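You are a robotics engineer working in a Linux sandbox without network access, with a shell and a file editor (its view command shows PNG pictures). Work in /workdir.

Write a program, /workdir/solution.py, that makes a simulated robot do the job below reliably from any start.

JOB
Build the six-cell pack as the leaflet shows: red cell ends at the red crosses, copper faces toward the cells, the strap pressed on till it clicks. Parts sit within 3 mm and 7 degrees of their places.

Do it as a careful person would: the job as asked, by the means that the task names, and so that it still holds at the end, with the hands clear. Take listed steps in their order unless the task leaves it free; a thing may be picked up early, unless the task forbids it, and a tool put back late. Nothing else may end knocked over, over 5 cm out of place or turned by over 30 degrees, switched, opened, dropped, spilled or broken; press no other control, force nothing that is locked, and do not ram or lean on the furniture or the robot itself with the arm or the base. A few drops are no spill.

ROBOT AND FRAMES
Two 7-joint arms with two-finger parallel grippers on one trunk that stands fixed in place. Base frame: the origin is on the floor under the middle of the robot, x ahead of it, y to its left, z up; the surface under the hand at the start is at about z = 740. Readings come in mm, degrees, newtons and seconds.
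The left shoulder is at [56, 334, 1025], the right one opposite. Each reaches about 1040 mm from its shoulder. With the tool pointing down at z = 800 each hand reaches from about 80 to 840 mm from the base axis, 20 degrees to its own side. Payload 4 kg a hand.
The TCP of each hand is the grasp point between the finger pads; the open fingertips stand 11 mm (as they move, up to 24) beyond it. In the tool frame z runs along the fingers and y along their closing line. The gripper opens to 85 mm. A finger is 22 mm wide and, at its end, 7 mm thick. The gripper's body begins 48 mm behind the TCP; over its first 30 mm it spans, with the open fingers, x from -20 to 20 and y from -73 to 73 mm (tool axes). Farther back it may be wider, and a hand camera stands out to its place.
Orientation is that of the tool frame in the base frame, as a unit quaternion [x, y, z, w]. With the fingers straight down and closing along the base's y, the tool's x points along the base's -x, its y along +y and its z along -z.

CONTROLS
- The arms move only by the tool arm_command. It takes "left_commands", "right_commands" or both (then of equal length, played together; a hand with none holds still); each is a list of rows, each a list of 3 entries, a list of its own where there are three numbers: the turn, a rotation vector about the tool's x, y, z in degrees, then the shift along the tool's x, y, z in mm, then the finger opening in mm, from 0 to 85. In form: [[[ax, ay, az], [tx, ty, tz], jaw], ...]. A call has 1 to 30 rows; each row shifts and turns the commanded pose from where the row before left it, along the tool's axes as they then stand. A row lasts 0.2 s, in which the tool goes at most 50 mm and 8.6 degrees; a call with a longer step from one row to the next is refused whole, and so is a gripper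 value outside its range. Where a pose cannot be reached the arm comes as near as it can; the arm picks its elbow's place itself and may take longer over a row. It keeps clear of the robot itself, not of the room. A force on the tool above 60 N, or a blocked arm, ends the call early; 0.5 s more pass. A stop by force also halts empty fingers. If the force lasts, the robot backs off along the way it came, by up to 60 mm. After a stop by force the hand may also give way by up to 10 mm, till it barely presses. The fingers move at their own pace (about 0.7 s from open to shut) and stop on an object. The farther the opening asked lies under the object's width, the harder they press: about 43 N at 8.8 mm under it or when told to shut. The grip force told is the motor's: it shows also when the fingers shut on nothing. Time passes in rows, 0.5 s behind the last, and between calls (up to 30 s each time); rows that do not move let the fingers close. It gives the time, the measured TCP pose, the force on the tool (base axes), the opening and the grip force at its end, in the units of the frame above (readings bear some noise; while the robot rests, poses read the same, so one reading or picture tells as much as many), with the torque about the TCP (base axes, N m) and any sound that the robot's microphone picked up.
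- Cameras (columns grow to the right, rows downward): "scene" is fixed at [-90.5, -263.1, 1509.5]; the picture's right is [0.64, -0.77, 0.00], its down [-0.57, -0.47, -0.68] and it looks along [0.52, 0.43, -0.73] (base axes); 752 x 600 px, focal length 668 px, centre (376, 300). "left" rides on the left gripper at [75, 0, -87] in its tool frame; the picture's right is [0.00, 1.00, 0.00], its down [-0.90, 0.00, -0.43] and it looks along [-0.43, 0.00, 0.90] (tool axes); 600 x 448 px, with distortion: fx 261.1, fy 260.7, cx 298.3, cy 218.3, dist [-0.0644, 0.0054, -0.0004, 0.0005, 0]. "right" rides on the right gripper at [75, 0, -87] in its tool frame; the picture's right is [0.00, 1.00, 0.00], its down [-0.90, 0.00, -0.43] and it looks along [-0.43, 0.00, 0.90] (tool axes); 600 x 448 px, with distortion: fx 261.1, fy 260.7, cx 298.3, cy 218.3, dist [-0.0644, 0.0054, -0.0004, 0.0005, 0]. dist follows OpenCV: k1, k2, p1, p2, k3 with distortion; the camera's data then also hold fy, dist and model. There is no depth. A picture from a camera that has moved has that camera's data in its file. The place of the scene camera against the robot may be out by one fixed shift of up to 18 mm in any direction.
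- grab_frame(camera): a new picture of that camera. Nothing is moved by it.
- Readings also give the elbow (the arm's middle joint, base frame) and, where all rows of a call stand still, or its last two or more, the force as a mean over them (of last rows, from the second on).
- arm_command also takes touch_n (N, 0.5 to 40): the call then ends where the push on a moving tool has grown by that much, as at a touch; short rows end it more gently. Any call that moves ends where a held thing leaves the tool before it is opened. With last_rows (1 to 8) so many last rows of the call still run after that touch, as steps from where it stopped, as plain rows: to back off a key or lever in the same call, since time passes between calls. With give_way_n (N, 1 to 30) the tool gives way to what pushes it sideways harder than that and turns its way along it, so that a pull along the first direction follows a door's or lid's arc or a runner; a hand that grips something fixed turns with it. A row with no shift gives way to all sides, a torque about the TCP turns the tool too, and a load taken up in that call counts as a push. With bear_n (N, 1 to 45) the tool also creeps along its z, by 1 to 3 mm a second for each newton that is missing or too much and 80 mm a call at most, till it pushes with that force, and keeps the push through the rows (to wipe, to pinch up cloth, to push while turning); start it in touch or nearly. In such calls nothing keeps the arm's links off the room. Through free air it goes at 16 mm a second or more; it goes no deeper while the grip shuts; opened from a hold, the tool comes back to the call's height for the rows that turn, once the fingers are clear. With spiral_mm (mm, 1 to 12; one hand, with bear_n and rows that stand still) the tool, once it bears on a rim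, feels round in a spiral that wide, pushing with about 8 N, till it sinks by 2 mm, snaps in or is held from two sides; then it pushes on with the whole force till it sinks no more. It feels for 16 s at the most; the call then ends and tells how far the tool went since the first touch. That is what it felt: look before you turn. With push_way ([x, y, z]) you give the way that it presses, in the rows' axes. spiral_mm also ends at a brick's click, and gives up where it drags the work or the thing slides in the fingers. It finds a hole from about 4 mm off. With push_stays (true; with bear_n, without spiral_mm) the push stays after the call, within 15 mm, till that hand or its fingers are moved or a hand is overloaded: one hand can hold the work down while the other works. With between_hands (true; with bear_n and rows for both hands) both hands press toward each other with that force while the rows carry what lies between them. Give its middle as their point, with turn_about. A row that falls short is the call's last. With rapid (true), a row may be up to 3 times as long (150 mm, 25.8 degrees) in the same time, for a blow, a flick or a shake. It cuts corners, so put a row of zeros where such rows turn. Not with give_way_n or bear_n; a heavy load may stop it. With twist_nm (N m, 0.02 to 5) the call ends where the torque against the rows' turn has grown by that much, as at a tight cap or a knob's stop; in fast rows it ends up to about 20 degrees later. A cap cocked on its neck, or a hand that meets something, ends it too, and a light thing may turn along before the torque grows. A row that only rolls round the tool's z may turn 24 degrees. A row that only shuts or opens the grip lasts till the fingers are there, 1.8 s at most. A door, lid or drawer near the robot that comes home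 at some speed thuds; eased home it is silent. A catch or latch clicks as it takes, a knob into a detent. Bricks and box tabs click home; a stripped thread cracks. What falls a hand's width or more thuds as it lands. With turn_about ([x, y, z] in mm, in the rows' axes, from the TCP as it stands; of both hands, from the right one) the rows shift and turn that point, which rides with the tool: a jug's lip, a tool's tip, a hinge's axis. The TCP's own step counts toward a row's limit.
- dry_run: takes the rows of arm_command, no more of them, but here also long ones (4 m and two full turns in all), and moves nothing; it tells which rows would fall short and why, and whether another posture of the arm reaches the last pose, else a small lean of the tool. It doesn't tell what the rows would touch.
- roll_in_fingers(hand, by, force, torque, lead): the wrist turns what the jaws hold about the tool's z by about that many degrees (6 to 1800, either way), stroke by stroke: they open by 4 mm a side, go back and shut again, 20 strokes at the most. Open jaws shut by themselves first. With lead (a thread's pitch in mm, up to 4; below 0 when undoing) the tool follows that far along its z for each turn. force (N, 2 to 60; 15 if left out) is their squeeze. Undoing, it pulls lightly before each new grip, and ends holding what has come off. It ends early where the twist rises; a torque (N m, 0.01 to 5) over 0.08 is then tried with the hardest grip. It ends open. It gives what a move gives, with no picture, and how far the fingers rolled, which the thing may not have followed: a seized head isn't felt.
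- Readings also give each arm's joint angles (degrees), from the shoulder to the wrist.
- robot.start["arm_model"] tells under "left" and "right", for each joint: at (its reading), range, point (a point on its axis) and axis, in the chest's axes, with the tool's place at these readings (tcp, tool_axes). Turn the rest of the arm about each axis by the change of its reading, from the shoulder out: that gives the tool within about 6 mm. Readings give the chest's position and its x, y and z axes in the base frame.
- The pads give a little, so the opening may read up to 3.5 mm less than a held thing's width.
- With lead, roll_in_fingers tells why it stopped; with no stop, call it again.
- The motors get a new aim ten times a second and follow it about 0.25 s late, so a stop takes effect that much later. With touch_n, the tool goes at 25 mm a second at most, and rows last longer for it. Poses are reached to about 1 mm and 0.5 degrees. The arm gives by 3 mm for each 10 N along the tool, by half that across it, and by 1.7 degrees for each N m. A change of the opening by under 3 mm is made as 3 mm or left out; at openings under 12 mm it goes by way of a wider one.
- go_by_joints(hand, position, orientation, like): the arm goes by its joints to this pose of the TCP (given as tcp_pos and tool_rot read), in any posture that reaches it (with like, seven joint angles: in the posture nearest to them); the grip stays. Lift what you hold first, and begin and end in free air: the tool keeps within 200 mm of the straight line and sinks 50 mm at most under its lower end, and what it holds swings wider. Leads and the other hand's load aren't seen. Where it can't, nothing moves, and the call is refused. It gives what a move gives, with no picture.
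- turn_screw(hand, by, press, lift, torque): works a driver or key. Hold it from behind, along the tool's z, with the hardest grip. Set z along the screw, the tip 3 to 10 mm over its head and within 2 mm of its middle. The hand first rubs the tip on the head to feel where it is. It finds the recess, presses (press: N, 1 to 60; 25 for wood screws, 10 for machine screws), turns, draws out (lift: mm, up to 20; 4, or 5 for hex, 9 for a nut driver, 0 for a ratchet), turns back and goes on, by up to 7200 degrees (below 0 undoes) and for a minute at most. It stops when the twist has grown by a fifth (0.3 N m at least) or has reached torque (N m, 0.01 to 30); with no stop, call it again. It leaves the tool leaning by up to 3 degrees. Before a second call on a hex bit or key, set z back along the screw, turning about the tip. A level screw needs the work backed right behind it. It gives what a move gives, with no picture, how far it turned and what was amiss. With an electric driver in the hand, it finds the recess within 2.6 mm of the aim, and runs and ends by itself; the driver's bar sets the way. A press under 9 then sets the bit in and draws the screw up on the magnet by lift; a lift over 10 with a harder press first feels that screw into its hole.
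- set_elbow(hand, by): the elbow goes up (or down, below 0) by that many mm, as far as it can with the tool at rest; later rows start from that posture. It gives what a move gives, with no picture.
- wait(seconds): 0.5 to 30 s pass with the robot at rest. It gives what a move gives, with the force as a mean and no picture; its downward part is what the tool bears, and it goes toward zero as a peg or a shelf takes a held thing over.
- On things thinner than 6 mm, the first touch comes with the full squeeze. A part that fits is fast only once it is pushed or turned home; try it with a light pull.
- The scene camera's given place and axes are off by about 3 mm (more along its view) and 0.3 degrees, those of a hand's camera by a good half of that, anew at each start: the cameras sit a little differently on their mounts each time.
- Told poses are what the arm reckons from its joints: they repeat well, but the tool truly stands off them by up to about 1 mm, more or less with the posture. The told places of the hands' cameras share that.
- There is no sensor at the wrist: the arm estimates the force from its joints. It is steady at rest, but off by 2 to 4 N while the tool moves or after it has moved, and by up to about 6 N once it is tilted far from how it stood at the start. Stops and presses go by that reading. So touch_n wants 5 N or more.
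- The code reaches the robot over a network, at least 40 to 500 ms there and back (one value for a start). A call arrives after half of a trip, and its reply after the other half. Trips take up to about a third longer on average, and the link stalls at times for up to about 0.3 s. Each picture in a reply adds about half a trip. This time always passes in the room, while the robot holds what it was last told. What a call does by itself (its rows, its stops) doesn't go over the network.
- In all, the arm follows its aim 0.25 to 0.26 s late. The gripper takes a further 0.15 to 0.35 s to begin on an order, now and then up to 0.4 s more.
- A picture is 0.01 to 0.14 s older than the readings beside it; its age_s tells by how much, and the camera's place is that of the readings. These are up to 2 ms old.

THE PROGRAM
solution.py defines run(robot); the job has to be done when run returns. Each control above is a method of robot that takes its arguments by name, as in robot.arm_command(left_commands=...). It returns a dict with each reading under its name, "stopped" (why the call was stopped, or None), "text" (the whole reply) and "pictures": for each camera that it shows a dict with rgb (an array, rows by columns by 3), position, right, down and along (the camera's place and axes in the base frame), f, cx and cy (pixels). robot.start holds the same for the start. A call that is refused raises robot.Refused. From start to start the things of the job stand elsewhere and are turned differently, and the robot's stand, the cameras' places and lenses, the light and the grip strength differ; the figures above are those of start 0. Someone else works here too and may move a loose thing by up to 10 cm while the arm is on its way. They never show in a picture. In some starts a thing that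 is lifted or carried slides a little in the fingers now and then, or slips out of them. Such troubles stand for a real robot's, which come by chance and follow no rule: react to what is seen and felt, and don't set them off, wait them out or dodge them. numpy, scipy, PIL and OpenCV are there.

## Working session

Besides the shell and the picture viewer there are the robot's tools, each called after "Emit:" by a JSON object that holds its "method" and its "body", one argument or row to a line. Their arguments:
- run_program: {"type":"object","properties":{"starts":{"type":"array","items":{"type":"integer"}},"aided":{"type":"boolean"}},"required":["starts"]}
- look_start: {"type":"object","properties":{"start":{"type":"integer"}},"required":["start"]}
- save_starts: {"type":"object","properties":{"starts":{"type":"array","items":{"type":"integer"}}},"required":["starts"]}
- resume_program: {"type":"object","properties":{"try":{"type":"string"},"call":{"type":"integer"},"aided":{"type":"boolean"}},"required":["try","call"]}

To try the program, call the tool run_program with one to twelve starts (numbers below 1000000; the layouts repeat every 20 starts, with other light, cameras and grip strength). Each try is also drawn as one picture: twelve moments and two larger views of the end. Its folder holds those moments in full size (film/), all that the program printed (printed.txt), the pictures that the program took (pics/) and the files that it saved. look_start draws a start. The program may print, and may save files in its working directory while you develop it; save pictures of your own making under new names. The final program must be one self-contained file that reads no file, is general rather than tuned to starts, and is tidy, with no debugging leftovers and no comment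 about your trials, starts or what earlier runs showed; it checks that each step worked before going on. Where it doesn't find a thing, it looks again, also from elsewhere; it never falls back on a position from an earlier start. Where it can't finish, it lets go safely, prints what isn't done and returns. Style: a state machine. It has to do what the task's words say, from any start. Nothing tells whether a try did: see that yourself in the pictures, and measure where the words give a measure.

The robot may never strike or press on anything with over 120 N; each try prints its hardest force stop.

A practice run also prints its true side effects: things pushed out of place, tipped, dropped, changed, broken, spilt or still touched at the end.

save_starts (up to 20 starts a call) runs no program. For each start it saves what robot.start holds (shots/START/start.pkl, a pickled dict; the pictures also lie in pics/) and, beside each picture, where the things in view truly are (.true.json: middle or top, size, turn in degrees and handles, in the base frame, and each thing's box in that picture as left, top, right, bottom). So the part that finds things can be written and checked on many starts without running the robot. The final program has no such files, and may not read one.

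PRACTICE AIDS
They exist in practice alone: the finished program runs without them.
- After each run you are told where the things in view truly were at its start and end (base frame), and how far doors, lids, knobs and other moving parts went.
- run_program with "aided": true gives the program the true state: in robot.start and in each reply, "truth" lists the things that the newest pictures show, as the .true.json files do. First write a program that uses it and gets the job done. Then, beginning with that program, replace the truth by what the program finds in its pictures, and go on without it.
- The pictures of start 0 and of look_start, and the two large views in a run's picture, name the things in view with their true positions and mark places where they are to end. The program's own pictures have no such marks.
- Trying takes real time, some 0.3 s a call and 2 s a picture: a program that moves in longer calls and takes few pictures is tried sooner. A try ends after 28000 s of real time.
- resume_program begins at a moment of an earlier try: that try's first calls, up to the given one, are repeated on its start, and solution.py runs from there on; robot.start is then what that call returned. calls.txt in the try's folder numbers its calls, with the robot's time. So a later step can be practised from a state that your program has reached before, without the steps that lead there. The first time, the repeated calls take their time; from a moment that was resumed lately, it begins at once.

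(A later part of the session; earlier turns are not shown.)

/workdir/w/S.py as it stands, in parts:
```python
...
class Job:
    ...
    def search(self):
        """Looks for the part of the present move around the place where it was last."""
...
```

```bash
cd /workdir; ls runs | tail -4; cat > w/lg.sh <<'E'
# lg.sh rundir
sed 's/  */ /g; s/\[ /[/g; s/STATE //' /workdir/runs/$1/log.txt
E
cat > w/ins.py <<'E'
"""summary of insertions of runs"""
import sys,re
for run in sys.argv[1:]:
    L=[re.sub(r' +',' ',l).replace('[ ','[') for l in open('/workdir/runs/%s/log.txt'%run)]
    print('==',run); cur=''; st=''
    for l in L:
        t=l[l.index(']')+2:].strip() if l.startswith('[') else l.strip()
        if t.startswith('STATE'):
            st=t[6:]
            if st not in('choose','examine','grasp','aim','insert','release','verify','press'): cur+=' <%s>'%st
        elif t.startswith('move'):
            print(cur); m=re.match(r'move (\w+).*tilt (\d+) (\w)\w+ grip (\d+) cost (\S+) (seat \d+|STOP)',t); cur='%s %s t%s %s g%s c%s %s'%(l[1:l.index(']')].split('.')[0],m[1][:4],m[2],m[3],m[4],m[5],m[6].replace('seat ','s'))
        elif t.startswith('settle') and st=='examine': cur+=' ex%s'%re.search(r'(\d\.\d\d) sense',t)[1]
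        elif t.startswith('held'):
            m=re.search(r'first (\S+) (\d+) best (\S+) of (\d+).*dtool (\[.*?\]) (\[.*?\])',t); cur+=' | held %s/%s%s %s'%(m[1],m[2],'' if m[4]=='1' else '>'+m[3]+m[6],m[5])
        elif t.startswith('fit cradle') and st in('aim','verify'):
            m=re.search(r'1 (\S+) (\d+) at .* d (\[.*?\])',t); cur+=' C%s%s'%(m[1],m[3] if st=='verify' else '')
        elif t.startswith('feel') and st=='insert': cur+=' gap%.1f'%(float(re.search(r'\[(.*?)\]',t)[1].split()[2])-3)
        elif t.startswith('sits') and st=='verify':
            m=re.match(r'sits \d+ (\w+) (\S+) (\d+) fill (\S+) sense (\S+)',t); cur+=' sits %s/%s f%s%s'%(m[2],m[3],m[4],'' if m[1]=='True' else ' NO')
        elif t.startswith('TROUBLE'): cur+=' !!'+t[8:70]
        elif 'heard' in t: cur+=' '+re.search(r'heard[^\']*',t)[0]
    print(cur)
E
python w/ins.py 013_start0 013_start6; ls -la --time-style=full-iso runs/013_start{0,6}/{v001.pkl,log.txt}
```

```text
011_start1
012_start1
013_start0
013_start6
== 013_start0
 <survey> <find_cradle> <locate> <calibrate> <locate>
179 cell t3 r g0 c1 s0 ex0.90 | held 0.86/36 [1. -0.5 0. ] C1.00 gap-1.0 C0.96[-0.1 -0.2 -0.2] sits 0.80/28 f1.00
232 cell t2 r g0 c3 s1 ex0.90 | held 0.86/36 [0.4 -0. 0. ] C0.95 gap0.7 C0.96[-0.3 -0.6 -0.3] sits 0.88/30 f1.00
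270 cell t7 r g0 c3 s2 ex0.93 | held 0.88/22 [0.8 0. 0. ] C0.94 gap-0.2 C0.96[0.1 0.1 -0.5] sits 0.75/12 f1.00
308 cell t7 r g0 c3 s3 ex0.91 | held 0.95/38 [-0.3 -0. 0. ] C0.96 gap-1.2 C0.94[-0.2 -0.2 -0.1] sits 0.86/30 f1.00
346 cell t6 r g0 c3 s4 ex0.90 | held 0.96/25 [0.8 0. 0. ] C0.97 gap0.0 C0.94[-0.2 0.2 0.1] sits 0.81/13 f1.00
384 cell t7 r g0 c3 s5 ex0.89 | held 0.85/34 [-0. 0. -0.] C1.00 gap0.1 C0.93[-0. 0.7 -0.3] sits 0.83/30 f1.00
422 link t0 r g0 c0 s6 ex0.98 | held 0.96/54 [1.1 -0.3 0. ] C0.97 gap9.4 gap0.9 C0.96[2.6 -0.5 -0.1] sits 0.96/45 f1.00
474 link t1 l g0 c8 s7 ex0.96 | held 0.93/52 [-0.2 -1.1 0. ] C0.94 gap8.9 gap0.9 C0.89[2.3 0.4 -0.2] sits 0.97/39 f1.00
541 link t1 r g0 c8 s8 ex0.98 | held 0.95/53 [0.5 -0.7 0. ] C0.96 gap8.3 gap0.3 C0.97[1.1 0. 0.4] sits 1.00/37 f0.99
606 link t0 l g1 c13 s9 ex0.99 | held 0.78/18 [2. -1.1 0. ] C0.91 gap7.4 gap-0.7 C0.90[1.1 -1. -0.1] sits 0.77/37 f0.97 <survey> <find_cradle> <locate>
738 link t93 r g16 c122 STOP ex0.86 <set_down> | held 0.98/52 [-1.3 -0.1 0. ]
786 link t0 r g1 c0 s10 ex0.99 | held 0.67/16>0.80[0.1 10.9 -0.4] [1.2 -0.6 1.6] C0.96 gap9.9 gap8.0 gap5.7 | held 0.40/18>0.90[-0.1 -11.1 0.2] [-1.1 0.3 -0.3] C0.82 gap-0.2 C0.87[0.5 0. 0.3] sits 0.74/28 f0.97
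867 blac t1 r g1 c0 s11 ex1.00 | held 0.96/25 [0.3 -0.2 0. ] C0.93 gap0.2 C0.79[0. -0.2 -0.2] sits 0.02/1 f9.00 NO <search>
921 red t1 l g1 c8 s12 ex0.98 | held 0.97/29 [2.1 -1. 0. ] C0.93 gap-0.8 C0.71[0.5 -0.1 -0.2] sits 0.55/23 f0.99 <inspect>
998 stra t0 l g0 c0 s13 ex0.98 | held 0.84/124>0.97[0.4 -4.3 0.3] [2.8 -0.8 0.4] C0.94 gap4.1 heard: snap C0.85[2. -1.1 -0.1] sits 0.86/162 f1.00 <finish>
== 013_start6
 <survey> <find_cradle> <locate> <calibrate> <locate>
169 cell t1 l g0 c12 s0 ex0.89 | held 1.00/40 [-1.7 0. -0. ] C0.99 gap5.4 gap2.2 C0.95[1.3 -2.8 -0.5] sits 0.62/24 f1.00
236 cell t2 l g0 c7 s1 ex0.89 | held 0.88/35 [1.8 0. 0. ] C0.94 gap3.7 gap3.5 gap3.3 C0.94[0.8 -2.4 -0.3] sits 0.92/33 f1.00
292 cell t2 l g0 c9 s2 ex0.89 | held 0.81/22 [1.6 -0.1 0. ] C0.94 gap3.8 gap3.5 C0.94[-1.5 2. -0.2] sits 0.75/12 f1.00
338 cell t1 l g0 c16 s3 ex0.88 | held 0.80/32 [1.1 -0. 0. ] C0.95 gap4.8 gap1.6 C0.94[-0.7 -0.8 -0.3] sits 0.89/32 f1.00
385 cell t1 l g0 c21 s4 ex0.86 | held 0.95/21 [-1.8 -0. -0. ] C0.93 gap2.4 C0.89[-0.4 0.2 -0. ] sits 0.88/14 f1.00
422 cell t1 l g0 c24 s5 ex0.92 | held 0.97/39 [0.9 0. 0. ] C0.99 gap1.8 C0.93[-1.1 0.7 -0.1] sits 0.86/31 f1.00
459 link t1 l g0 c17 s6 ex0.99 | held 0.91/51 [1. 1.1 0. ] C0.92 gap8.1 gap0.0 C0.89[1.9 -1. 0. ] sits 0.96/46 f1.00
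510 link t0 l g1 c18 s7 ex0.99 | held 0.95/53 [0.4 -0.7 -0. ] C0.91 gap9.8 gap0.6 C0.51[-0.8 -0.5 0.4] sits 0.76/29 f1.00
556 link t1 r g0 c22 s8 ex0.96 | held 0.93/52 [0.1 -0.1 0. ] C0.84 gap8.7 gap0.1 C0.92[1.3 -0.4 0.2] sits 1.00/38 f0.98
614 link t1 r g1 c18 s9 ex0.98 | held 0.85/23 [-0.6 0.2 -0. ] C0.95 gap-0.7 C0.78[-0. -0.1 -0.2] sits 0.88/42 f0.99
649 link t99 l g16 c87 STOP ex0.93 <set_down> | held 0.98/49 [-1.2 -0.9 -0. ]
710 link t0 l g1 c6 s10 ex0.99 | held 0.81/21 [0.9 1.1 0. ] C0.94 gap-0.2 C0.71[-0.1 -0.1 -0.6] sits 0.79/31 f0.96
754 blac t94 r g20 c123 STOP ex0.76 <set_down> | held 0.72/26 [-0. -0.8 0. ]
804 blac t90 l g15 c68 STOP ex0.39 <search>
845 blac t98 l g16 c77 STOP ex0.93 <set_down> | held 0.96/25 [-0.9 1.6 -0. ]
896 blac t0 r g1 c11 s11 ex1.00 | held 0.88/23 [-0. -0.1 0. ] C0.88 gap3.6 gap3.8 gap3.6 | held 0.82/23 [0.7 0.1 0. ] C0.93 gap10.2 gap0.4 C0.71[1.6 -0.1 -0.4] sits 0.00/0 f9.00 NO <search>
998 red t1 r g1 c22 s12 ex1.00 | held 0.58/15>0.65[0. 0. -0.] [0.7 -0.3 0. ] C0.70 gap3.0 gap3.1 gap3.0 | held 0.62/16>0.62[0. 0.1 -0. ] [-0.3 -0.1 -0. ] C0.73 gap2.4 C0.74[0.3 -0.3 -0. ] sits 0.69/29 f0.99 <inspect>
1095 stra t0 r g0 c15 s13 ex1.00 | held 0.97/144 [1.4 -0.2 0. ] C0.94 gap2.6 heard: snap C0.68[1.9 1.8 -0.3] sits 0.93/157 f1.00 <finish>
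-rw-r--r-- 1 agent agent  30142 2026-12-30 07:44:55.672454066 +0000 runs/013_start0/log.txt
-rw-r--r-- 1 agent agent 370406 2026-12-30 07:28:54.273234815 +0000 runs/013_start0/v001.pkl
-rw-r--r-- 1 agent agent  32677 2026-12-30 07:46:58.132448567 +0000 runs/013_start6/log.txt
-rw-r--r-- 1 agent agent 425855 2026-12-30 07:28:54.312808183 +0000 runs/013_start6/v001.pkl
```

```bash
cd /workdir; ls; cat build.sh; wc -l src/*.py; cat w/dev.py
```

```text
build.sh
m.png
pics
runs
shots
solution.py
src
start0
w
cd /workdir; cat src/[a-z]_*.py > w/S.py; cp w/S.py solution.py; for f in "$@"; do cat $f >> solution.py; done
   90 src/a_geom.py
  270 src/b_shapes.py
  148 src/c_view.py
  156 src/d_fit.py
  159 src/e_find.py
  146 src/f_room.py
  188 src/g_arm.py
  151 src/h_plan.py
  557 src/i_job.py
 1865 total


# ================= development logging (not part of the final file)
import pickle, time, os, traceback
np.set_printoptions(suppress=True, precision=2, linewidth=170)
_Q = [0]; _S = [0]; _J = [None]; _N = [0]; _T0 = time.process_time()
def _log(*a):
    j = _J[0]
    print('[%6.1f c%.0f]' % (j.readings.get('clock', 0) if j else 0, time.process_time() - _T0), *a, flush=True)
_flog = open('log.txt', 'w')
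def _dbg(*a):
    j = _J[0]
    print('[%6.1f]' % (j.readings.get('clock', 0) if j else 0), *a, file=_flog, flush=True)
def _look(self):
    self.wait()
    reply = self.robot.grab_frame(camera=self.name); picture = reply["pictures"][self.name]
    j = _J[0]; _N[0] += 1
    pic = dict(picture); pic['rgb'] = cv2.imencode('.png', picture['rgb'])[1]
    pickle.dump(dict(pic=pic, pose=self.pose, w=self.width, hand=self.name, corr=self.camera.correction, casts=list(self.camera.casts), state=j._state,
                     pack=j.pack.pose if j.pack else None, filled=[SEATS.index(s) for s in j.filled], loose=[(p.shape.name, p.pose) for p in j.loose],
                     in_hand=j.in_hand, truth=reply.get('truth'), part=(j.move.part.shape.name, j.move.part.pose) if j.move else None), open('v%03d.pkl' % _N[0], 'wb'))
    _dbg('  view', _N[0], self.name, self.pose[:3, 3].round(), 'yaw %.0f' % (heading(self.pose[:3, 1]) - 90), 'q7 %.0f' % self.reading('joint angles')[6])
    if reply.get('truth') and j._state not in ('survey',):
        T = [t for t in reply['truth'] if t['name'] == 'cell cradle']
        if j.move:
            c = (self.pose @ j.in_hand @ shift(*j.move.part.shape.centre))[:3, 3] if self.held_width else j.move.part.centre
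            T += sorted([t for t in reply['truth'] if t['name'].endswith(j.move.part.shape.name)], key=lambda t: np.linalg.norm(np.array(t['centre']) - c))[:1]
        _dbg('    truth', *['%s %d %d %d y%d t%d;' % (t['name'][-6:], *t['centre'], t['yaw'], t.get('tilt', 0)) for t in T])
    return View(self.camera, picture, self.pose, self.width)
Arm.look = _look
def _wrap_state(name):
    f = getattr(Job, name)
    def g(self):
        self._state = name; _dbg('STATE', name)
        try:
            r = f(self)
        except Trouble as t:
            _dbg('  TROUBLE', name, t); raise
        m = self.move
        if name == 'choose' and m:
            _dbg('  move', m.part.shape.name, m.part.centre, 'tilt %.0f' % angle_between(m.part.pose[:3, 2], [0, 0, 1]), m.arm.name, 'grip', grips(m.part.shape).index(m.grip),
                 'cost %.0f' % m.cost, 'seat %d' % SEATS.index(m.seat) if m.seat else 'STOP %s up %.1f' % (m.target[:3, 3], m.target[2, 2]))
        if name == 'locate':
            _dbg('  loose', [(p.shape.name[:3], p.centre.round().astype(int).tolist()) for p in self.loose], 'pack', twist_of(self.pack.pose))
        if name == 'calibrate':
            _dbg('  cam', [twist_of(a.camera.correction) for a in self.arms])
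        return r
    g.__name__ = name
    setattr(Job, name, g)
for _n in ('survey find_cradle locate calibrate choose examine search grasp set_down aim insert turn_round put_back follow_cradle press release verify recover finish inspect').split():
    if hasattr(Job, _n): _wrap_state(_n)
_fit = fit
def fit(part, views, *a, **k):
    p0 = part.pose.copy(); c0 = part.centre
    r = _fit(part, views, *a, **k); _fits.append(r); _L[0] = np.r_[part.centre - c0, rotation_vector(part.pose @ inverse(p0))].round(1)
    if _J[0]._state not in ('locate', 'find_cradle') and not _Q[0]:
        _dbg('    fit', part.shape.name, len(views), '%.2f %d' % r, 'at', part.centre.round(1), 'd', (part.centre - c0).round(1), rotation_vector(part.pose @ inverse(p0)).round(1))
    return r
_find = find
def find(shape, *a, **k):
    _Q[0] += 1; r = _find(shape, *a, **k); _Q[0] -= 1
    _dbg('    find', shape.name, [('%.2f' % m, p.centre.round().astype(int).tolist()) for m, p in r])
    return r
_sense = sense
def sense(part, views, *a):
    r = _sense(part, views, *a)
    _S[0] = r
    if _J[0]._state not in ('locate', 'find_cradle') and not _Q[0]: _dbg('    sense %.2f' % r)
    return r
_settle = settle
def settle(part, views, *a):
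    c0, p0 = part.centre, part.pose
    _Q[0] += 1; r = _settle(part, views, *a); _Q[0] -= 1
    if not _Q[0]: _dbg('    settle', part.shape.name, '%.2f sense %.2f' % (r, _S[0]), 'at', part.centre.round(1), 'd', (part.centre - c0).round(1), rotation_vector(part.pose @ inverse(p0)).round(1), 'tilt %.1f' % angle_between(part.pose[:3, 2], [0, 0, 1]))
    return r
_mh = Job.measure_held
_fits = []
def _mh2(self, view):
    p0 = self.in_hand; _fits.clear()
    _Q[0] += 1; r = _mh(self, view); _Q[0] -= 1
    c = self.move.part.shape.centre
    _dbg('    held', self.move.part.shape.name, r, 'first %.2f %d' % _fits[0], 'best %.2f of %d' % (max(_fits)[0], len(_fits)), 'at', self.move.part.centre.round(1), 'dtool', (carry(self.in_hand, c) - carry(p0, c)).round(1), rotation_vector(self.in_hand @ inverse(p0)).round(1))
    return r
Job.measure_held = _mh2
_sits = Job.sits
def _sits2(self, seat, views):
    _fits.clear(); _S[0] = 9; _F[0] = 9
    _Q[0] += 1; r = _sits(self, seat, views); _Q[0] -= 1
    _dbg('    sits', SEATS.index(seat), r, '%.2f %d' % _fits[0], 'fill %.2f sense %.2f' % (_F[0], _S[0]), 'off', _L[0])
    return r
Job.sits = _sits2
_F = [0]; _L = [0]; _filling = filling
def filling(*a):
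    _F[0] = _filling(*a); return _F[0]
_feel = Arm.feel_to
def _feel_to(self, goal, step=2.0):
    r = _feel(self, goal, step)
    _dbg('    feel off', (self.pose[:3, 3] - goal[:3, 3]).round(1), 'Fz %.0f' % self.reading('force')[2], 'w %.1f' % self.width)
    return r
Arm.feel_to = _feel_to
_note = Arm.note
def _note2(self, reply):
    heard = [l for l in reply['text'].split('\n') if 'heard' in l]
    if reply['stopped'] or heard: _dbg('    stopped:', 'touch' if 'as was asked' in str(reply['stopped']) else str(reply['stopped'])[:150], heard, 'w', reply[self.name + '_gripper_width'], 'F', reply[self.name + '_force'])
    return _note(self, reply)
Arm.note = _note2
_route = Job.route
def _route2(self, arm, goal):
    r = _route(self, arm, goal)
    if r[1] < 12: _dbg('    route room', r[1], arm.name, arm.pose[:3, 3], goal[:3, 3])
    return r
Job.route = _route2
_print = print
def run(robot):
    j = Job(robot); _J[0] = j; j._state = ''
    j.MOST_TROUBLES, j.MOST_SURVEYS, j.MOST_MOVES = 6, 3, 30
    try:
        j.run()
    except Exception:
        traceback.print_exc(file=_flog); print(traceback.format_exc()[-700:])
    _log('end', 'pictures', _N[0], 'troubles', j.troubles, 'moves', j.moves)
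```

```bash
cd /workdir; cat src/i_job.py
```

```text
# ---------------------------------------------------------------- the job

class Job:
    """The state machine: each state is a method that gives the next state, or None at the end."""

    SURVEY = ((520, 470, 35), (560, 300, 15), (560, 130, 0), (560, -40, 0), (340, -40, 0), (340, 130, 0),
              (350, 320, 20))                                           # x, y to the arm's side, yaw
    CALIBRATION = ((25, -45, 100, 0, 0), (25, 45, 100, 0, 0), (-15, 0, 90, 0, 25), (0, 30, 105, 90, 0),
                   (0, -30, 105, -90, 0), (-50, 0, 130, 180, 0))        # from the cradle: x, y, z, yaw, lean
    SWEEPS = ((0, 0), (0, 0), (1.8, 0), (-1.8, 0), (0, 1.8), (0, -1.8), (3.5, 0), (-3.5, 0))    # around a seat
    MOST_TROUBLES, MOST_MOVES, MOST_SURVEYS = 30, 70, 6
    GOOD_MATCH = 0.62

    def __init__(self, robot):
        self.robot, self.readings = robot, dict(robot.start)
        self.arms = [Arm(robot, self.readings, name) for name in ("right", "left")]
        self.active, self.parked, self.calibrated = None, set(), set()
        self.bench, self.pack, self.views = None, None, []
        self.loose, self.filled, self.strangers, self.failed_holds = [], [], [], []
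        self.move, self.in_hand = None, None
        self.troubles = self.moves = self.surveys = 0
        self.inspected = False

    def run(self):
        state = self.survey
        while state:
            try:
                state = state()
            except (Trouble, self.robot.Refused) as trouble:
                print(f"{state.__name__}: {trouble}")
                self.troubles += 1
                if state == self.finish:
                    break
                state = self.recover if self.troubles < self.MOST_TROUBLES else self.finish
        self.report()

    # ------------------------------------------------------------ moving and looking

    @property
    def seated(self):
        return [Part(seat.shape, self.pack.pose @ seat.pose) for seat in self.filled]

    @property
    def built(self):
        return [self.pack] + self.seated if self.pack else []

    @property
    def known(self):
        return self.loose + self.built

    @property
    def next_seat(self):
        return next((seat for seat in SEATS if seat not in self.filled), None)

    def route(self, arm, goal):
        """The lowest way to the goal that leaves room all along, else the roomiest; and its room."""
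        points = hand_points(self.move.grip.width if arm.held_width else OPEN)
        obstacles = self.known
        if arm.held_width:
            points = np.vstack([points, carry(self.in_hand, np.vstack([self.move.part.shape.core,
                                                                       self.move.part.shape.corners]))])
            obstacles = [part for part in obstacles if part is not self.move.part]
        terrain = Terrain(self.bench, obstacles) if self.bench else None
        best = (None, -math.inf)
        for legs in arm.routes(goal):
            across = [legs[0][-1]] + sum(legs[1:-1], [])
            poses = [pose for a, b in zip(across, across[1:]) for pose in arm.line(a, b, step=20.0)]
            room = min((min(terrain.room(placed), terrain.above_ground(placed) - 8.0)
                        for placed in (carry(pose, points) for pose in across[:1] + poses)), default=0) if terrain else 99
            if room > best[1]:
                best = (legs, room)
            if room >= 12.0:
                break
        return best

    def go(self, arm, goal):
        for other in self.arms:
            if other is not arm and other not in self.parked:
                self.park(other)
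        self.parked.discard(arm)
        self.active = arm
        self.travel(arm, goal)

    def travel(self, arm, goal):
        legs, room = self.route(arm, goal)
        if room < -10.0:
            raise Trouble(f"no way for the {arm.name} hand")
        poses, last = [], arm.aim
        for leg in legs:
            if len(leg) > 1 or np.abs(twist_of(inverse(last) @ leg[-1])).max() > 0.05:
                poses += leg + leg[-1:]
                last = leg[-1]
        stopped = arm.follow(poses)
        if stopped:
            arm.wait(1.0)
            raise Trouble(stopped)
        if np.abs(twist_of(inverse(goal) @ arm.pose)).max() > 4.0:
            raise Trouble(f"the {arm.name} hand fell short")
        arm.raise_elbow()

    def park(self, arm):
        self.travel(arm, fingers_down(330, arm.side * 520, 1060, arm.side * 5))
        self.parked.add(arm)

    def can_look_from(self, arm, pose, terrain):
        return arm.reaches(pose) and (terrain is None or terrain.room(carry(pose, hand_points(OPEN))) >= 6.0)

    def look_from(self, arm, choices, least=2):
        """A view for each list of tool poses, from the first pose of it that the arm can take."""
        terrain = Terrain(self.bench, self.known) if self.bench else None
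        views = []
        for poses in choices:
            pose = next((pose for pose in poses if self.can_look_from(arm, pose, terrain)), None)
            if pose is not None:
                self.go(arm, pose)
                views.append(arm.look())
        if len(views) < least:
            raise Trouble(f"the {arm.name} hand cannot get a view")
        return views

    def look_around(self, place, height=170.0, spread=85.0, behind=False):
        """Views of a place from three sides, or from all four, by the arm that suits it."""
        def poses(station):
            x, y, facing = station
            return [shift(*place[:2], TABLE_Z + height + higher) @ turn(z=facing + yaw) @ fingers_down(x, y, 0)
                    for higher in (0, 60) for yaw in (0, 30, -30, 60, -60)]

        def merit(arm):
            return sum(any(map(arm.reaches, poses(station))) for station in stations) + 0.5 * (arm is self.active)

        stations = [(-10, -spread, 0), (-10, spread, 0), (-70, 0, 0)] + [(0, 0, 180)] * behind
        return self.look_from(max(self.arms, key=merit), map(poses, stations))

    def refit_pack(self, views, wobble=FIXED):
        """Corrects the cradle's pose; false, and nothing changed, if it is not where it was."""
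        pack = replace(self.pack)
        share, count = fit(pack, copies(views), self.loose + self.seated, LEVEL, wobble=wobble)
        if share < 0.42 or count < 40:
            return False
        self.pack.pose = pack.pose
        return True

    def sits(self, seat, views):
        """Whether the views show a part in this seat, the right way round."""
        rest = [self.pack] + [part for part, other in zip(self.seated, self.filled) if other is not seat]
        part = Part(seat.shape, self.pack.pose @ seat.pose)
        views = copies(views)
        several = len(views) > 1
        share, count = fit(part, views, rest, (2.0, 2.0, 1.5 if several else 0.3, 1.5, 1.5, 3.0),
                           wobble=STEADY if several else FIXED, reaches=(4, 2.5, 2.5))
        return (share > 0.35 and count > 6 and filling(part, views, rest) > 0.7 and sense(part, views, rest) > -0.3
                and self.is_at(part, seat))

    def is_at(self, part, seat):
        off = twist_of(inverse(shift(*seat.shape.centre)) @ inverse(self.pack.pose @ seat.pose) @ part.pose
                       @ shift(*seat.shape.centre))
        return part.shape is seat.shape and np.linalg.norm(off[:3]) < 2.5 and np.linalg.norm(off[4:]) < 7.0

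    def missing(self, shape):
        return (sum(seat.shape is shape and seat not in self.filled for seat in SEATS)
                - sum(part.shape is shape for part in self.loose))

    def adopt(self, shape, views, least, area=BENCH, thorough=False):
        """Adds the best finds of this shape to the loose parts, as many as are missing."""
        def allowed(place):
            return self.bench.slopes[self.bench.cells(place)] == 0

        finds = [part for match, part in find(shape, views, self.known, area, thorough, allowed) if match > least
                 and not any(kind is shape and np.linalg.norm(place - part.centre) < 12.0 for kind, place in self.strangers)]
        for part in finds[:self.missing(shape)]:
            seats = [seat for seat in SEATS[:-1] if seat not in self.filled and self.is_at(part, seat)]
            self.filled += seats
            self.loose += [] if seats else [part]

    # ------------------------------------------------------------ states that look

    def survey(self):
        """Looks over the whole bench with both hands."""
        self.surveys += 1
        if self.surveys > self.MOST_SURVEYS:
            return self.finish
        self.bench, self.loose, self.views, self.inspected = None, [], [], False
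        aside = 25.0 * ((self.surveys - 1) % 3)
        for arm in sorted(self.arms, key=lambda arm: arm is not self.active):
            self.views += self.look_from(arm, [[fingers_down(x - aside, arm.side * (y + aside), 990, arm.side * (yaw + more))
                                                for more in (0, 20, -20)] for x, y, yaw in self.SURVEY])
        return self.find_cradle

    def find_cradle(self):
        self.bench = Bench(self.views)
        finds = find(cradle_shape(self.filled), self.views, [], thorough=self.surveys > 1,
                     allowed=lambda place: self.bench.slopes[self.bench.cells(place)] == 0)
        if not finds:
            print("the cradle was not found")
            return self.survey
        self.pack = Part(CRADLE, finds[0][1].pose)
        return self.locate

    def locate(self):
        """Finds the loose parts in the survey, and maps what else stands about."""
        self.loose, self.bench = [], Bench(self.views)
        for shape in (CELL, STRAP) + CONTACTS:
            for thorough in (False, True):
                if self.missing(shape):
                    self.adopt(shape, self.views, 0.45 if thorough else 0.55, thorough=thorough)
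        for view in self.views:
            self.bench.learn(view, self.known)
        return self.choose if len(self.calibrated) == len(self.arms) else self.calibrate

    def calibrate(self):
        """Finds how each camera sits on its hand from close views of the cradle's marks."""
        for arm in sorted(set(self.arms) - self.calibrated, key=lambda arm: arm is not self.active):
            centre = shift(*self.pack.pose[:3, 3])
            views = self.look_from(arm, [[centre @ shift(x, y, z + higher) @ turn(z=yaw + more) @ turn(y=-lean)
                                          @ fingers_down(0, 0, 0) for higher in (0, 40) for more in (0, 25, -25)]
                                         for x, y, z, yaw, lean in self.CALIBRATION])
            pack = replace(self.pack)
            share, _ = fit(pack, copies(views), self.loose + self.seated, (15.0, 15.0, 0.6, 0.1, 0.1, 10.0), wobble=STEADY,
                           reaches=(9, 6, 4, 2.5, 2.5), camera=arm.camera)
            if share < 0.7:
                print("the cradle is not where it was")
                arm.camera.correction = np.eye(4)
                return self.survey
            self.pack.pose = at_height(pack.pose, TABLE_Z)
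            self.calibrated.add(arm)
        return self.locate

    def choose(self):
        """Plans the next move for the first empty seat in the leaflet's order."""
        seat, self.move = self.next_seat, None
        if seat is None or self.moves >= self.MOST_MOVES:
            return self.finish
        if seat.shape is STRAP and not self.inspected:
            return self.inspect
        planners = [Planner(self, part) for part in self.loose if part.shape is seat.shape]
        if not planners:
            print(f"a {seat.shape.name} is missing")
            return self.survey if self.inspected else self.inspect

        def rank(move):
            return move.cost + 0.02 * abs(move.part.centre[1] - move.target[1, 3]) - 100.0 * in_cradle(move.part, self.pack)

        moves = [move for planner in planners for move in [planner.direct(seat, self.pack)] if move]
        if not moves or min(move.cost for move in moves) > 90.0:
            moves = [move for planner in planners for move in [planner.by_stops(seat, self.pack)] if move]
        self.move = min(moves, key=rank, default=None)
        goal = carry(self.pack.pose, seat.centre)
        in_the_way = [part for part in self.loose if part.shape is not seat.shape
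                      and in_cradle(part, self.pack) and np.linalg.norm(part.centre - goal) < part.shape.radius + 45.0]
        if self.move is None or self.move.cost > 220.0:
            in_the_way += [part for planner in planners for part in neighbours(planner.part, self.loose, 25.0)]
        for part in in_the_way:
            aside = Planner(self, part).aside()
            if aside and aside.cost < 150.0:
                self.move = aside
                break
        if self.move is None:
            print(f"no grip suits a {seat.shape.name}")
            return self.survey
        self.moves += 1
        return self.examine

    def examine(self):
        """Looks at the part closely from two sides, the last time from right over its grip."""
        move, part = self.move, self.move.part
        ahead, across = unit(np.cross((0, 0, 1), move.tool[:3, 1])), move.tool[:3, 1] * (1, 1, 0)
        side = 1 if across @ (move.arm.pose[:3, 3] - move.tool[:3, 3]) > 0 else -1
        aside = [shift(*(way * across + forth * ahead + (0, 0, up))) @ move.tool
                 for up in (85, 125, 55) for way, forth in ((70 * side, 20), (-70 * side, 20), (0, 60), (0, -60))]
        over = [shift(*(forth * ahead + (0, 0, up))) @ move.tool for up in (60, 80, 110, 45) for forth in (-15, 0)]
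        views = self.look_from(move.arm, (aside, over), least=1)
        before = replace(part)
        others = [other for other in self.known if other is not part]
        if settle(part, views, others, STEADY) < self.GOOD_MATCH:
            print(f"a {part.shape.name} is not where it was")
            part.pose = before.pose
            return self.search
        self.level(part)
        for view in views:
            self.bench.learn(view, self.known)
        planner = Planner(self, part)
        hold = planner.picks.get((move.arm, move.grip))
        change = twist_of(inverse(before.pose) @ part.pose)
        if hold is None or np.linalg.norm(change[3:]) > 25.0 or np.linalg.norm(change[:3]) > 15.0:
            return self.choose
        move.tool = hold[1]
        return self.grasp

    @staticmethod
    def level(part):
        """Sets a part that was seen nearly upright exactly so."""
        if part.pose[2, 2] > math.cos(math.radians(4.5)):
            part.pose = shift(*part.centre) @ turn(z=heading(part.pose[:3, 0])) @ shift(*-part.shape.centre)

    def inspect(self):
        """Checks all seats in close views of the pack, and looks for missing parts in and around it."""
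        self.inspected = True
        views = self.look_around(self.pack.centre + (25, 0, 0), 135.0, 60.0, behind=True)
        if not self.refit_pack(views, STEADY):
            print("the cradle is not where it was")
            return self.survey
        for seat in SEATS[:-1]:
            if seat not in self.filled and self.missing(seat.shape) and self.sits(seat, views):
                self.filled.append(seat)
        doubted = [seat for seat in self.filled if not self.sits(seat, views)]
        self.filled = [seat for seat in self.filled if seat not in doubted]
        self.adopt_near(self.pack.centre, views)
        for seat in doubted:
            if seat not in self.filled and self.missing(seat.shape):
                print(f"a {seat.shape.name} shows badly in its seat, but lies nowhere else")
                self.filled.append(seat)
        return self.choose

    def adopt_near(self, place, views):
        area = (place[0] - 150, place[0] + 150, place[1] - 190, place[1] + 190)
        for shape in (CELL, STRAP) + CONTACTS:
            if self.missing(shape):
                self.adopt(shape, views, self.GOOD_MATCH + 0.05, area, thorough=True)

    def search(self):
        """Looks for the part of the present move around the place where it was last."""
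        part, self.move = self.move.part, None
        if part in self.loose:
            self.loose.remove(part)
        place = part.centre
        views = self.look_around(place)
        if np.linalg.norm(self.pack.centre - place) < 220.0:
            self.refit_pack(views, STEADY)
            seat = self.next_seat
            if seat.shape is part.shape and seat.shape is not STRAP and self.sits(seat, views):
                self.filled.append(seat)
                return self.choose
        for other in neighbours(part, self.loose, 60.0):
            seen = best_views(views, other.centre, 3)
            if len(seen) > 1 and settle(other, seen, self.known, STEADY) < self.GOOD_MATCH:
                self.loose.remove(other)
        self.adopt_near(place, views)
        if self.missing(part.shape):
            self.strangers = self.strangers[-3:] + [(part.shape, place)]
            return self.survey
        return self.choose

    # ------------------------------------------------------------ states that handle a part

    def grasp(self):
        move, arm, part = self.move, self.move.arm, self.move.part
        opening = move.grip.width + 6.0 if in_cradle(part, self.pack) and part.shape is CELL else move.grip.opening
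        lowest = carry(move.tool, pad_points(move.grip.width))[:, 2].min()
        clear = carry(part.pose, part.shape.corners)[:, 2].max() - lowest + 6.0
        self.failed_holds.append((part, arm, move.grip))
        arm.jaw = opening
        if arm.move(shift(z=clear + 20.0) @ move.tool, 15.0, rest=0) or arm.move(shift(z=clear) @ move.tool, 6.0):
            raise Trouble("the hand was stopped over the part")
        if arm.feel_to(move.tool, 3.0) > 3.0:
            raise Trouble("the fingers came down on something")
        if arm.reading("force")[2] > Arm.TOUCH:
            arm.rise(1.5)
        arm.set_jaw(0.0)
        arm.wait()
        if not -3.5 < arm.width - move.grip.width < 2.5:
            arm.set_jaw(opening)
            raise Trouble(f"the fingers missed the {part.shape.name}")
        self.failed_holds.pop()
        arm.held_width = arm.width
        x, _, z, _, pitch, _ = twist_of(inverse(arm.pose) @ part.pose @ move.grip.tool)
        self.in_hand = nudge((x, 0, z, 0, pitch, 0)) @ inverse(move.grip.tool)
        if arm.rise(clear + 6.0, 8.0):
            arm.wait(1.0)
        return self.aim if move.seat else self.set_down

    def measure_held(self, view):
        """Corrects the held part's pose in the hand from a view; false if it does not show there."""
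        part, tool = self.move.part, view.tool
        others = [other for other in self.known if other is not part]
        part.pose = tool @ self.in_hand
        trial = replace(part)
        share, _ = fit(trial, [view], others, (3.0, 1.5, 0.3, 0.3, 1.0, 1.0), tool)
        if share < 0.7 or np.linalg.norm(trial.centre - part.centre) > 2.8:
            for sunk, pitch in itertools.product((0, 5, 10), (0, 12, -12, 28, -28)):
                guess = Part(part.shape, tool @ shift(z=sunk + 15) @ turn(y=pitch) @ shift(z=-15) @ self.in_hand)
                match, _ = fit(guess, [view], others, (6.0, 1.5, 3.0, 1.0, 8.0, 2.0), tool, reaches=(10, 6, 4, 2.5))
                if match > share + 0.08:
                    share, trial = match, guess
        if share < 0.45:
            print(f"the {part.shape.name} is not seen well in the hand")
            return False
        part.pose = level_cell(trial.pose) if part.shape is CELL else trial.pose
        self.in_hand = inverse(tool) @ part.pose
        return True

    def set_down(self):
        """Puts the held part on the table, to take it anew from there."""
        move, arm, part = self.move, self.move.arm, self.move.part
        self.go(arm, shift(z=35.0) @ move.target @ inverse(self.in_hand))
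        self.measure_held(arm.look())
        tool = move.target @ inverse(self.in_hand)
        arm.move(shift(z=15.0) @ tool, 8.0)
        arm.feel_to(shift(z=-6.0) @ tool)
        part.pose = arm.pose @ self.in_hand
        self.let_go(arm, move.grip.opening)
        part.pose = move.target
        return self.choose

    def let_go(self, arm, opening):
        if arm.reading("force")[2] > Arm.TOUCH:
            arm.rise(0.27 * arm.reading("force")[2], 3.0)
        arm.set_jaw(opening)
        arm.follow([], rest=2)
        arm.rise(12.0, 4.0)
        arm.rise(33.0, 15.0)
        arm.jaw = OPEN

    def aim(self):
        """Measures the held part and the cradle in one view, from where the part shows against the table."""
        move, arm, part = self.move, self.move.arm, self.move.part
        seat = inverse(self.pack.pose) @ move.target
        hover = shift(z={CELL: 34.0, STRAP: 22.0}.get(part.shape, 42.0)) @ move.target @ inverse(self.in_hand)
        ahead = -self.pack.pose[:3, 0] * np.sign(self.pack.pose[:3, 0] @ hover[:3, 0])
        beyond_cells = shift(*(ahead * (SLOT_X - ahead @ (move.target - self.pack.pose)[:3, 3]))) @ hover
        self.go(arm, beyond_cells if part.shape is not CELL and arm.reaches(beyond_cells) else hover)
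        view = arm.look()
        if not self.measure_held(view):
            return self.put_back
        if not self.refit_pack([view]):
            return self.follow_cradle
        if part.shape in CONTACTS and sense(part, [view]) < -0.3:
            return self.turn_round
        move.target = self.pack.pose @ seat
        tool = move.target @ inverse(self.in_hand)
        if not arm.reaches(tool) or tool[2, 2] > -0.93:
            return self.put_back
        if arm.move(shift(z=hover[2, 3] - tool[2, 3]) @ tool, 15.0):
            raise Trouble("the hand was stopped over the cradle")
        return self.insert

    def insert(self):
        """Lowers the held part into its seat; where it meets the rim, it feels round for the way in."""
        move, arm = self.move, self.move.arm
        rim, seated = {CELL: (5.0, 3.5), STRAP: (9.0, 4.5)}.get(move.part.shape, (RIM - FLOOR, 2.5))
        tool, arm.heard = move.target @ inverse(self.in_hand), ""
        gap = arm.feel_to(shift(z=-3.0) @ tool) - 3.0
        if seated < gap < rim + 6.0:
            rim = max(gap + 1.0, rim - 2.0)
            for offset in self.SWEEPS[move.sweeps:][:2]:
                move.sweeps += 1
                centre = shift(*(self.pack.pose[:3, :2] @ offset)) @ tool
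                arm.move(shift(z=rim + 2.0) @ centre, 3.0)
                circles = [shift(*step, rim + 1.0 - 0.19 * row) @ centre for row, step in enumerate(list(circle(1.6, 6)) * 4)]
                if not arm.follow(circles, touch_n=15.0):
                    gap = arm.feel_to(shift(z=-3.0) @ centre, 1.5) - 3.0
                    if gap < seated:
                        break
        if gap < seated:
            return self.press if move.part.shape is STRAP else self.release
        move.sweeps += 4 * (gap >= rim + 6.0)
        return self.aim if move.sweeps < len(self.SWEEPS) else self.put_back

    def turn_round(self):
        """The held part shows its other face than was thought: it is taken anew."""
        self.in_hand = self.in_hand @ turn(z=180)
        self.move.grip = replace(self.move.grip, tool=turn(z=180) @ self.move.grip.tool)
        return self.put_back

    def put_back(self):
        """Sets the held part down on a free spot, standing as it does in the hand."""
        move, arm = self.move, self.move.arm
        move.given_up = True
        arm.rise(30.0)
        planner = Planner(self, move.part)
        grip = Grip(inverse(self.in_hand), move.grip.width, False)
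        spots = [(arm.strain(tool) - planner.terrain.room(carry(tool, hand_points(grip.opening))), rest)
                 for rest, _ in planner.stops() for tool in [rest @ grip.tool] if tool[2, 2] < -0.5]
        cost, move.target = min(spots, key=lambda spot: spot[0], default=(math.inf, None))
        if cost == math.inf:
            raise Trouble("no free spot for the held part")
        move.seat = None
        return self.set_down

    def follow_cradle(self):
        """The cradle is not where it was: the part is set down and the bench looked over."""
        print("the cradle is not where it was")
        self.put_back()()
        return self.survey

    def press(self):
        """Presses the strap down till it clicks, and then once more, firmly."""
        arm = self.move.arm
        arm.follow([], rest=10, bear_n=25.0)
        arm.follow([], rest=10, bear_n=45.0)
        if not arm.heard:
            arm.rise(-4.0, 1.0)
            arm.wait()
        if arm.heard:
            return self.release
        print("the strap did not click")
        self.inspected = False
        return self.put_back

    def release(self):
        move, arm = self.move, self.move.arm
        move.part.pose = arm.pose @ self.in_hand
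        self.let_go(arm, move.grip.width + 6.0)
        return self.verify

    def verify(self):
        move, arm = self.move, self.move.arm
        arm.rise(15.0)
        view = arm.look()
        self.loose.remove(move.part)
        self.filled.append(move.seat)
        if not (self.refit_pack([view]) and self.sits(move.seat, [view])):
            print(f"the {move.part.shape.name} is not seen in its seat")
            self.filled.pop()
            return self.search
        print(f"{len(self.filled)} of {len(SEATS)}: {move.part.shape.name} seated")
        return self.choose

    # ------------------------------------------------------------ states that end a trouble or the job

    def recover(self):
        """Frees the hand, then looks again."""
        arm, move = self.active, self.move
        if arm is None:
            return self.survey
        holding, arm.held_width = arm.held_width, None
        arm.wait(1.0)
        if holding:
            if arm.width > holding - 4.0:
                if not move.given_up:
                    arm.held_width = holding
                    return self.put_back
                self.drop_off(arm)
            move.part.pose = arm.pose @ self.in_hand
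        if arm.pose[2, 3] < TABLE_Z + 90.0:
            arm.rise(50.0)
        arm.set_jaw(OPEN)
        return self.search if move and self.bench else self.survey

    def drop_off(self, arm):
        """Lowers what the hand holds till it rests on whatever is below, and lets go."""
        arm.feel_to(at_height(arm.aim, TABLE_Z), 3.0)
        self.let_go(arm, self.move.grip.width + 6.0)

    def finish(self):
        if self.active and self.active.held_width:
            self.drop_off(self.active)
        for arm in self.arms:
            if arm not in self.parked:
                self.park(arm)

    def report(self):
        empty = [seat.shape.name for seat in SEATS if seat not in self.filled]
        print(f"not done: {', '.join(empty)}" if empty else "the pack is built")


def run(robot):
    Job(robot).run()
```

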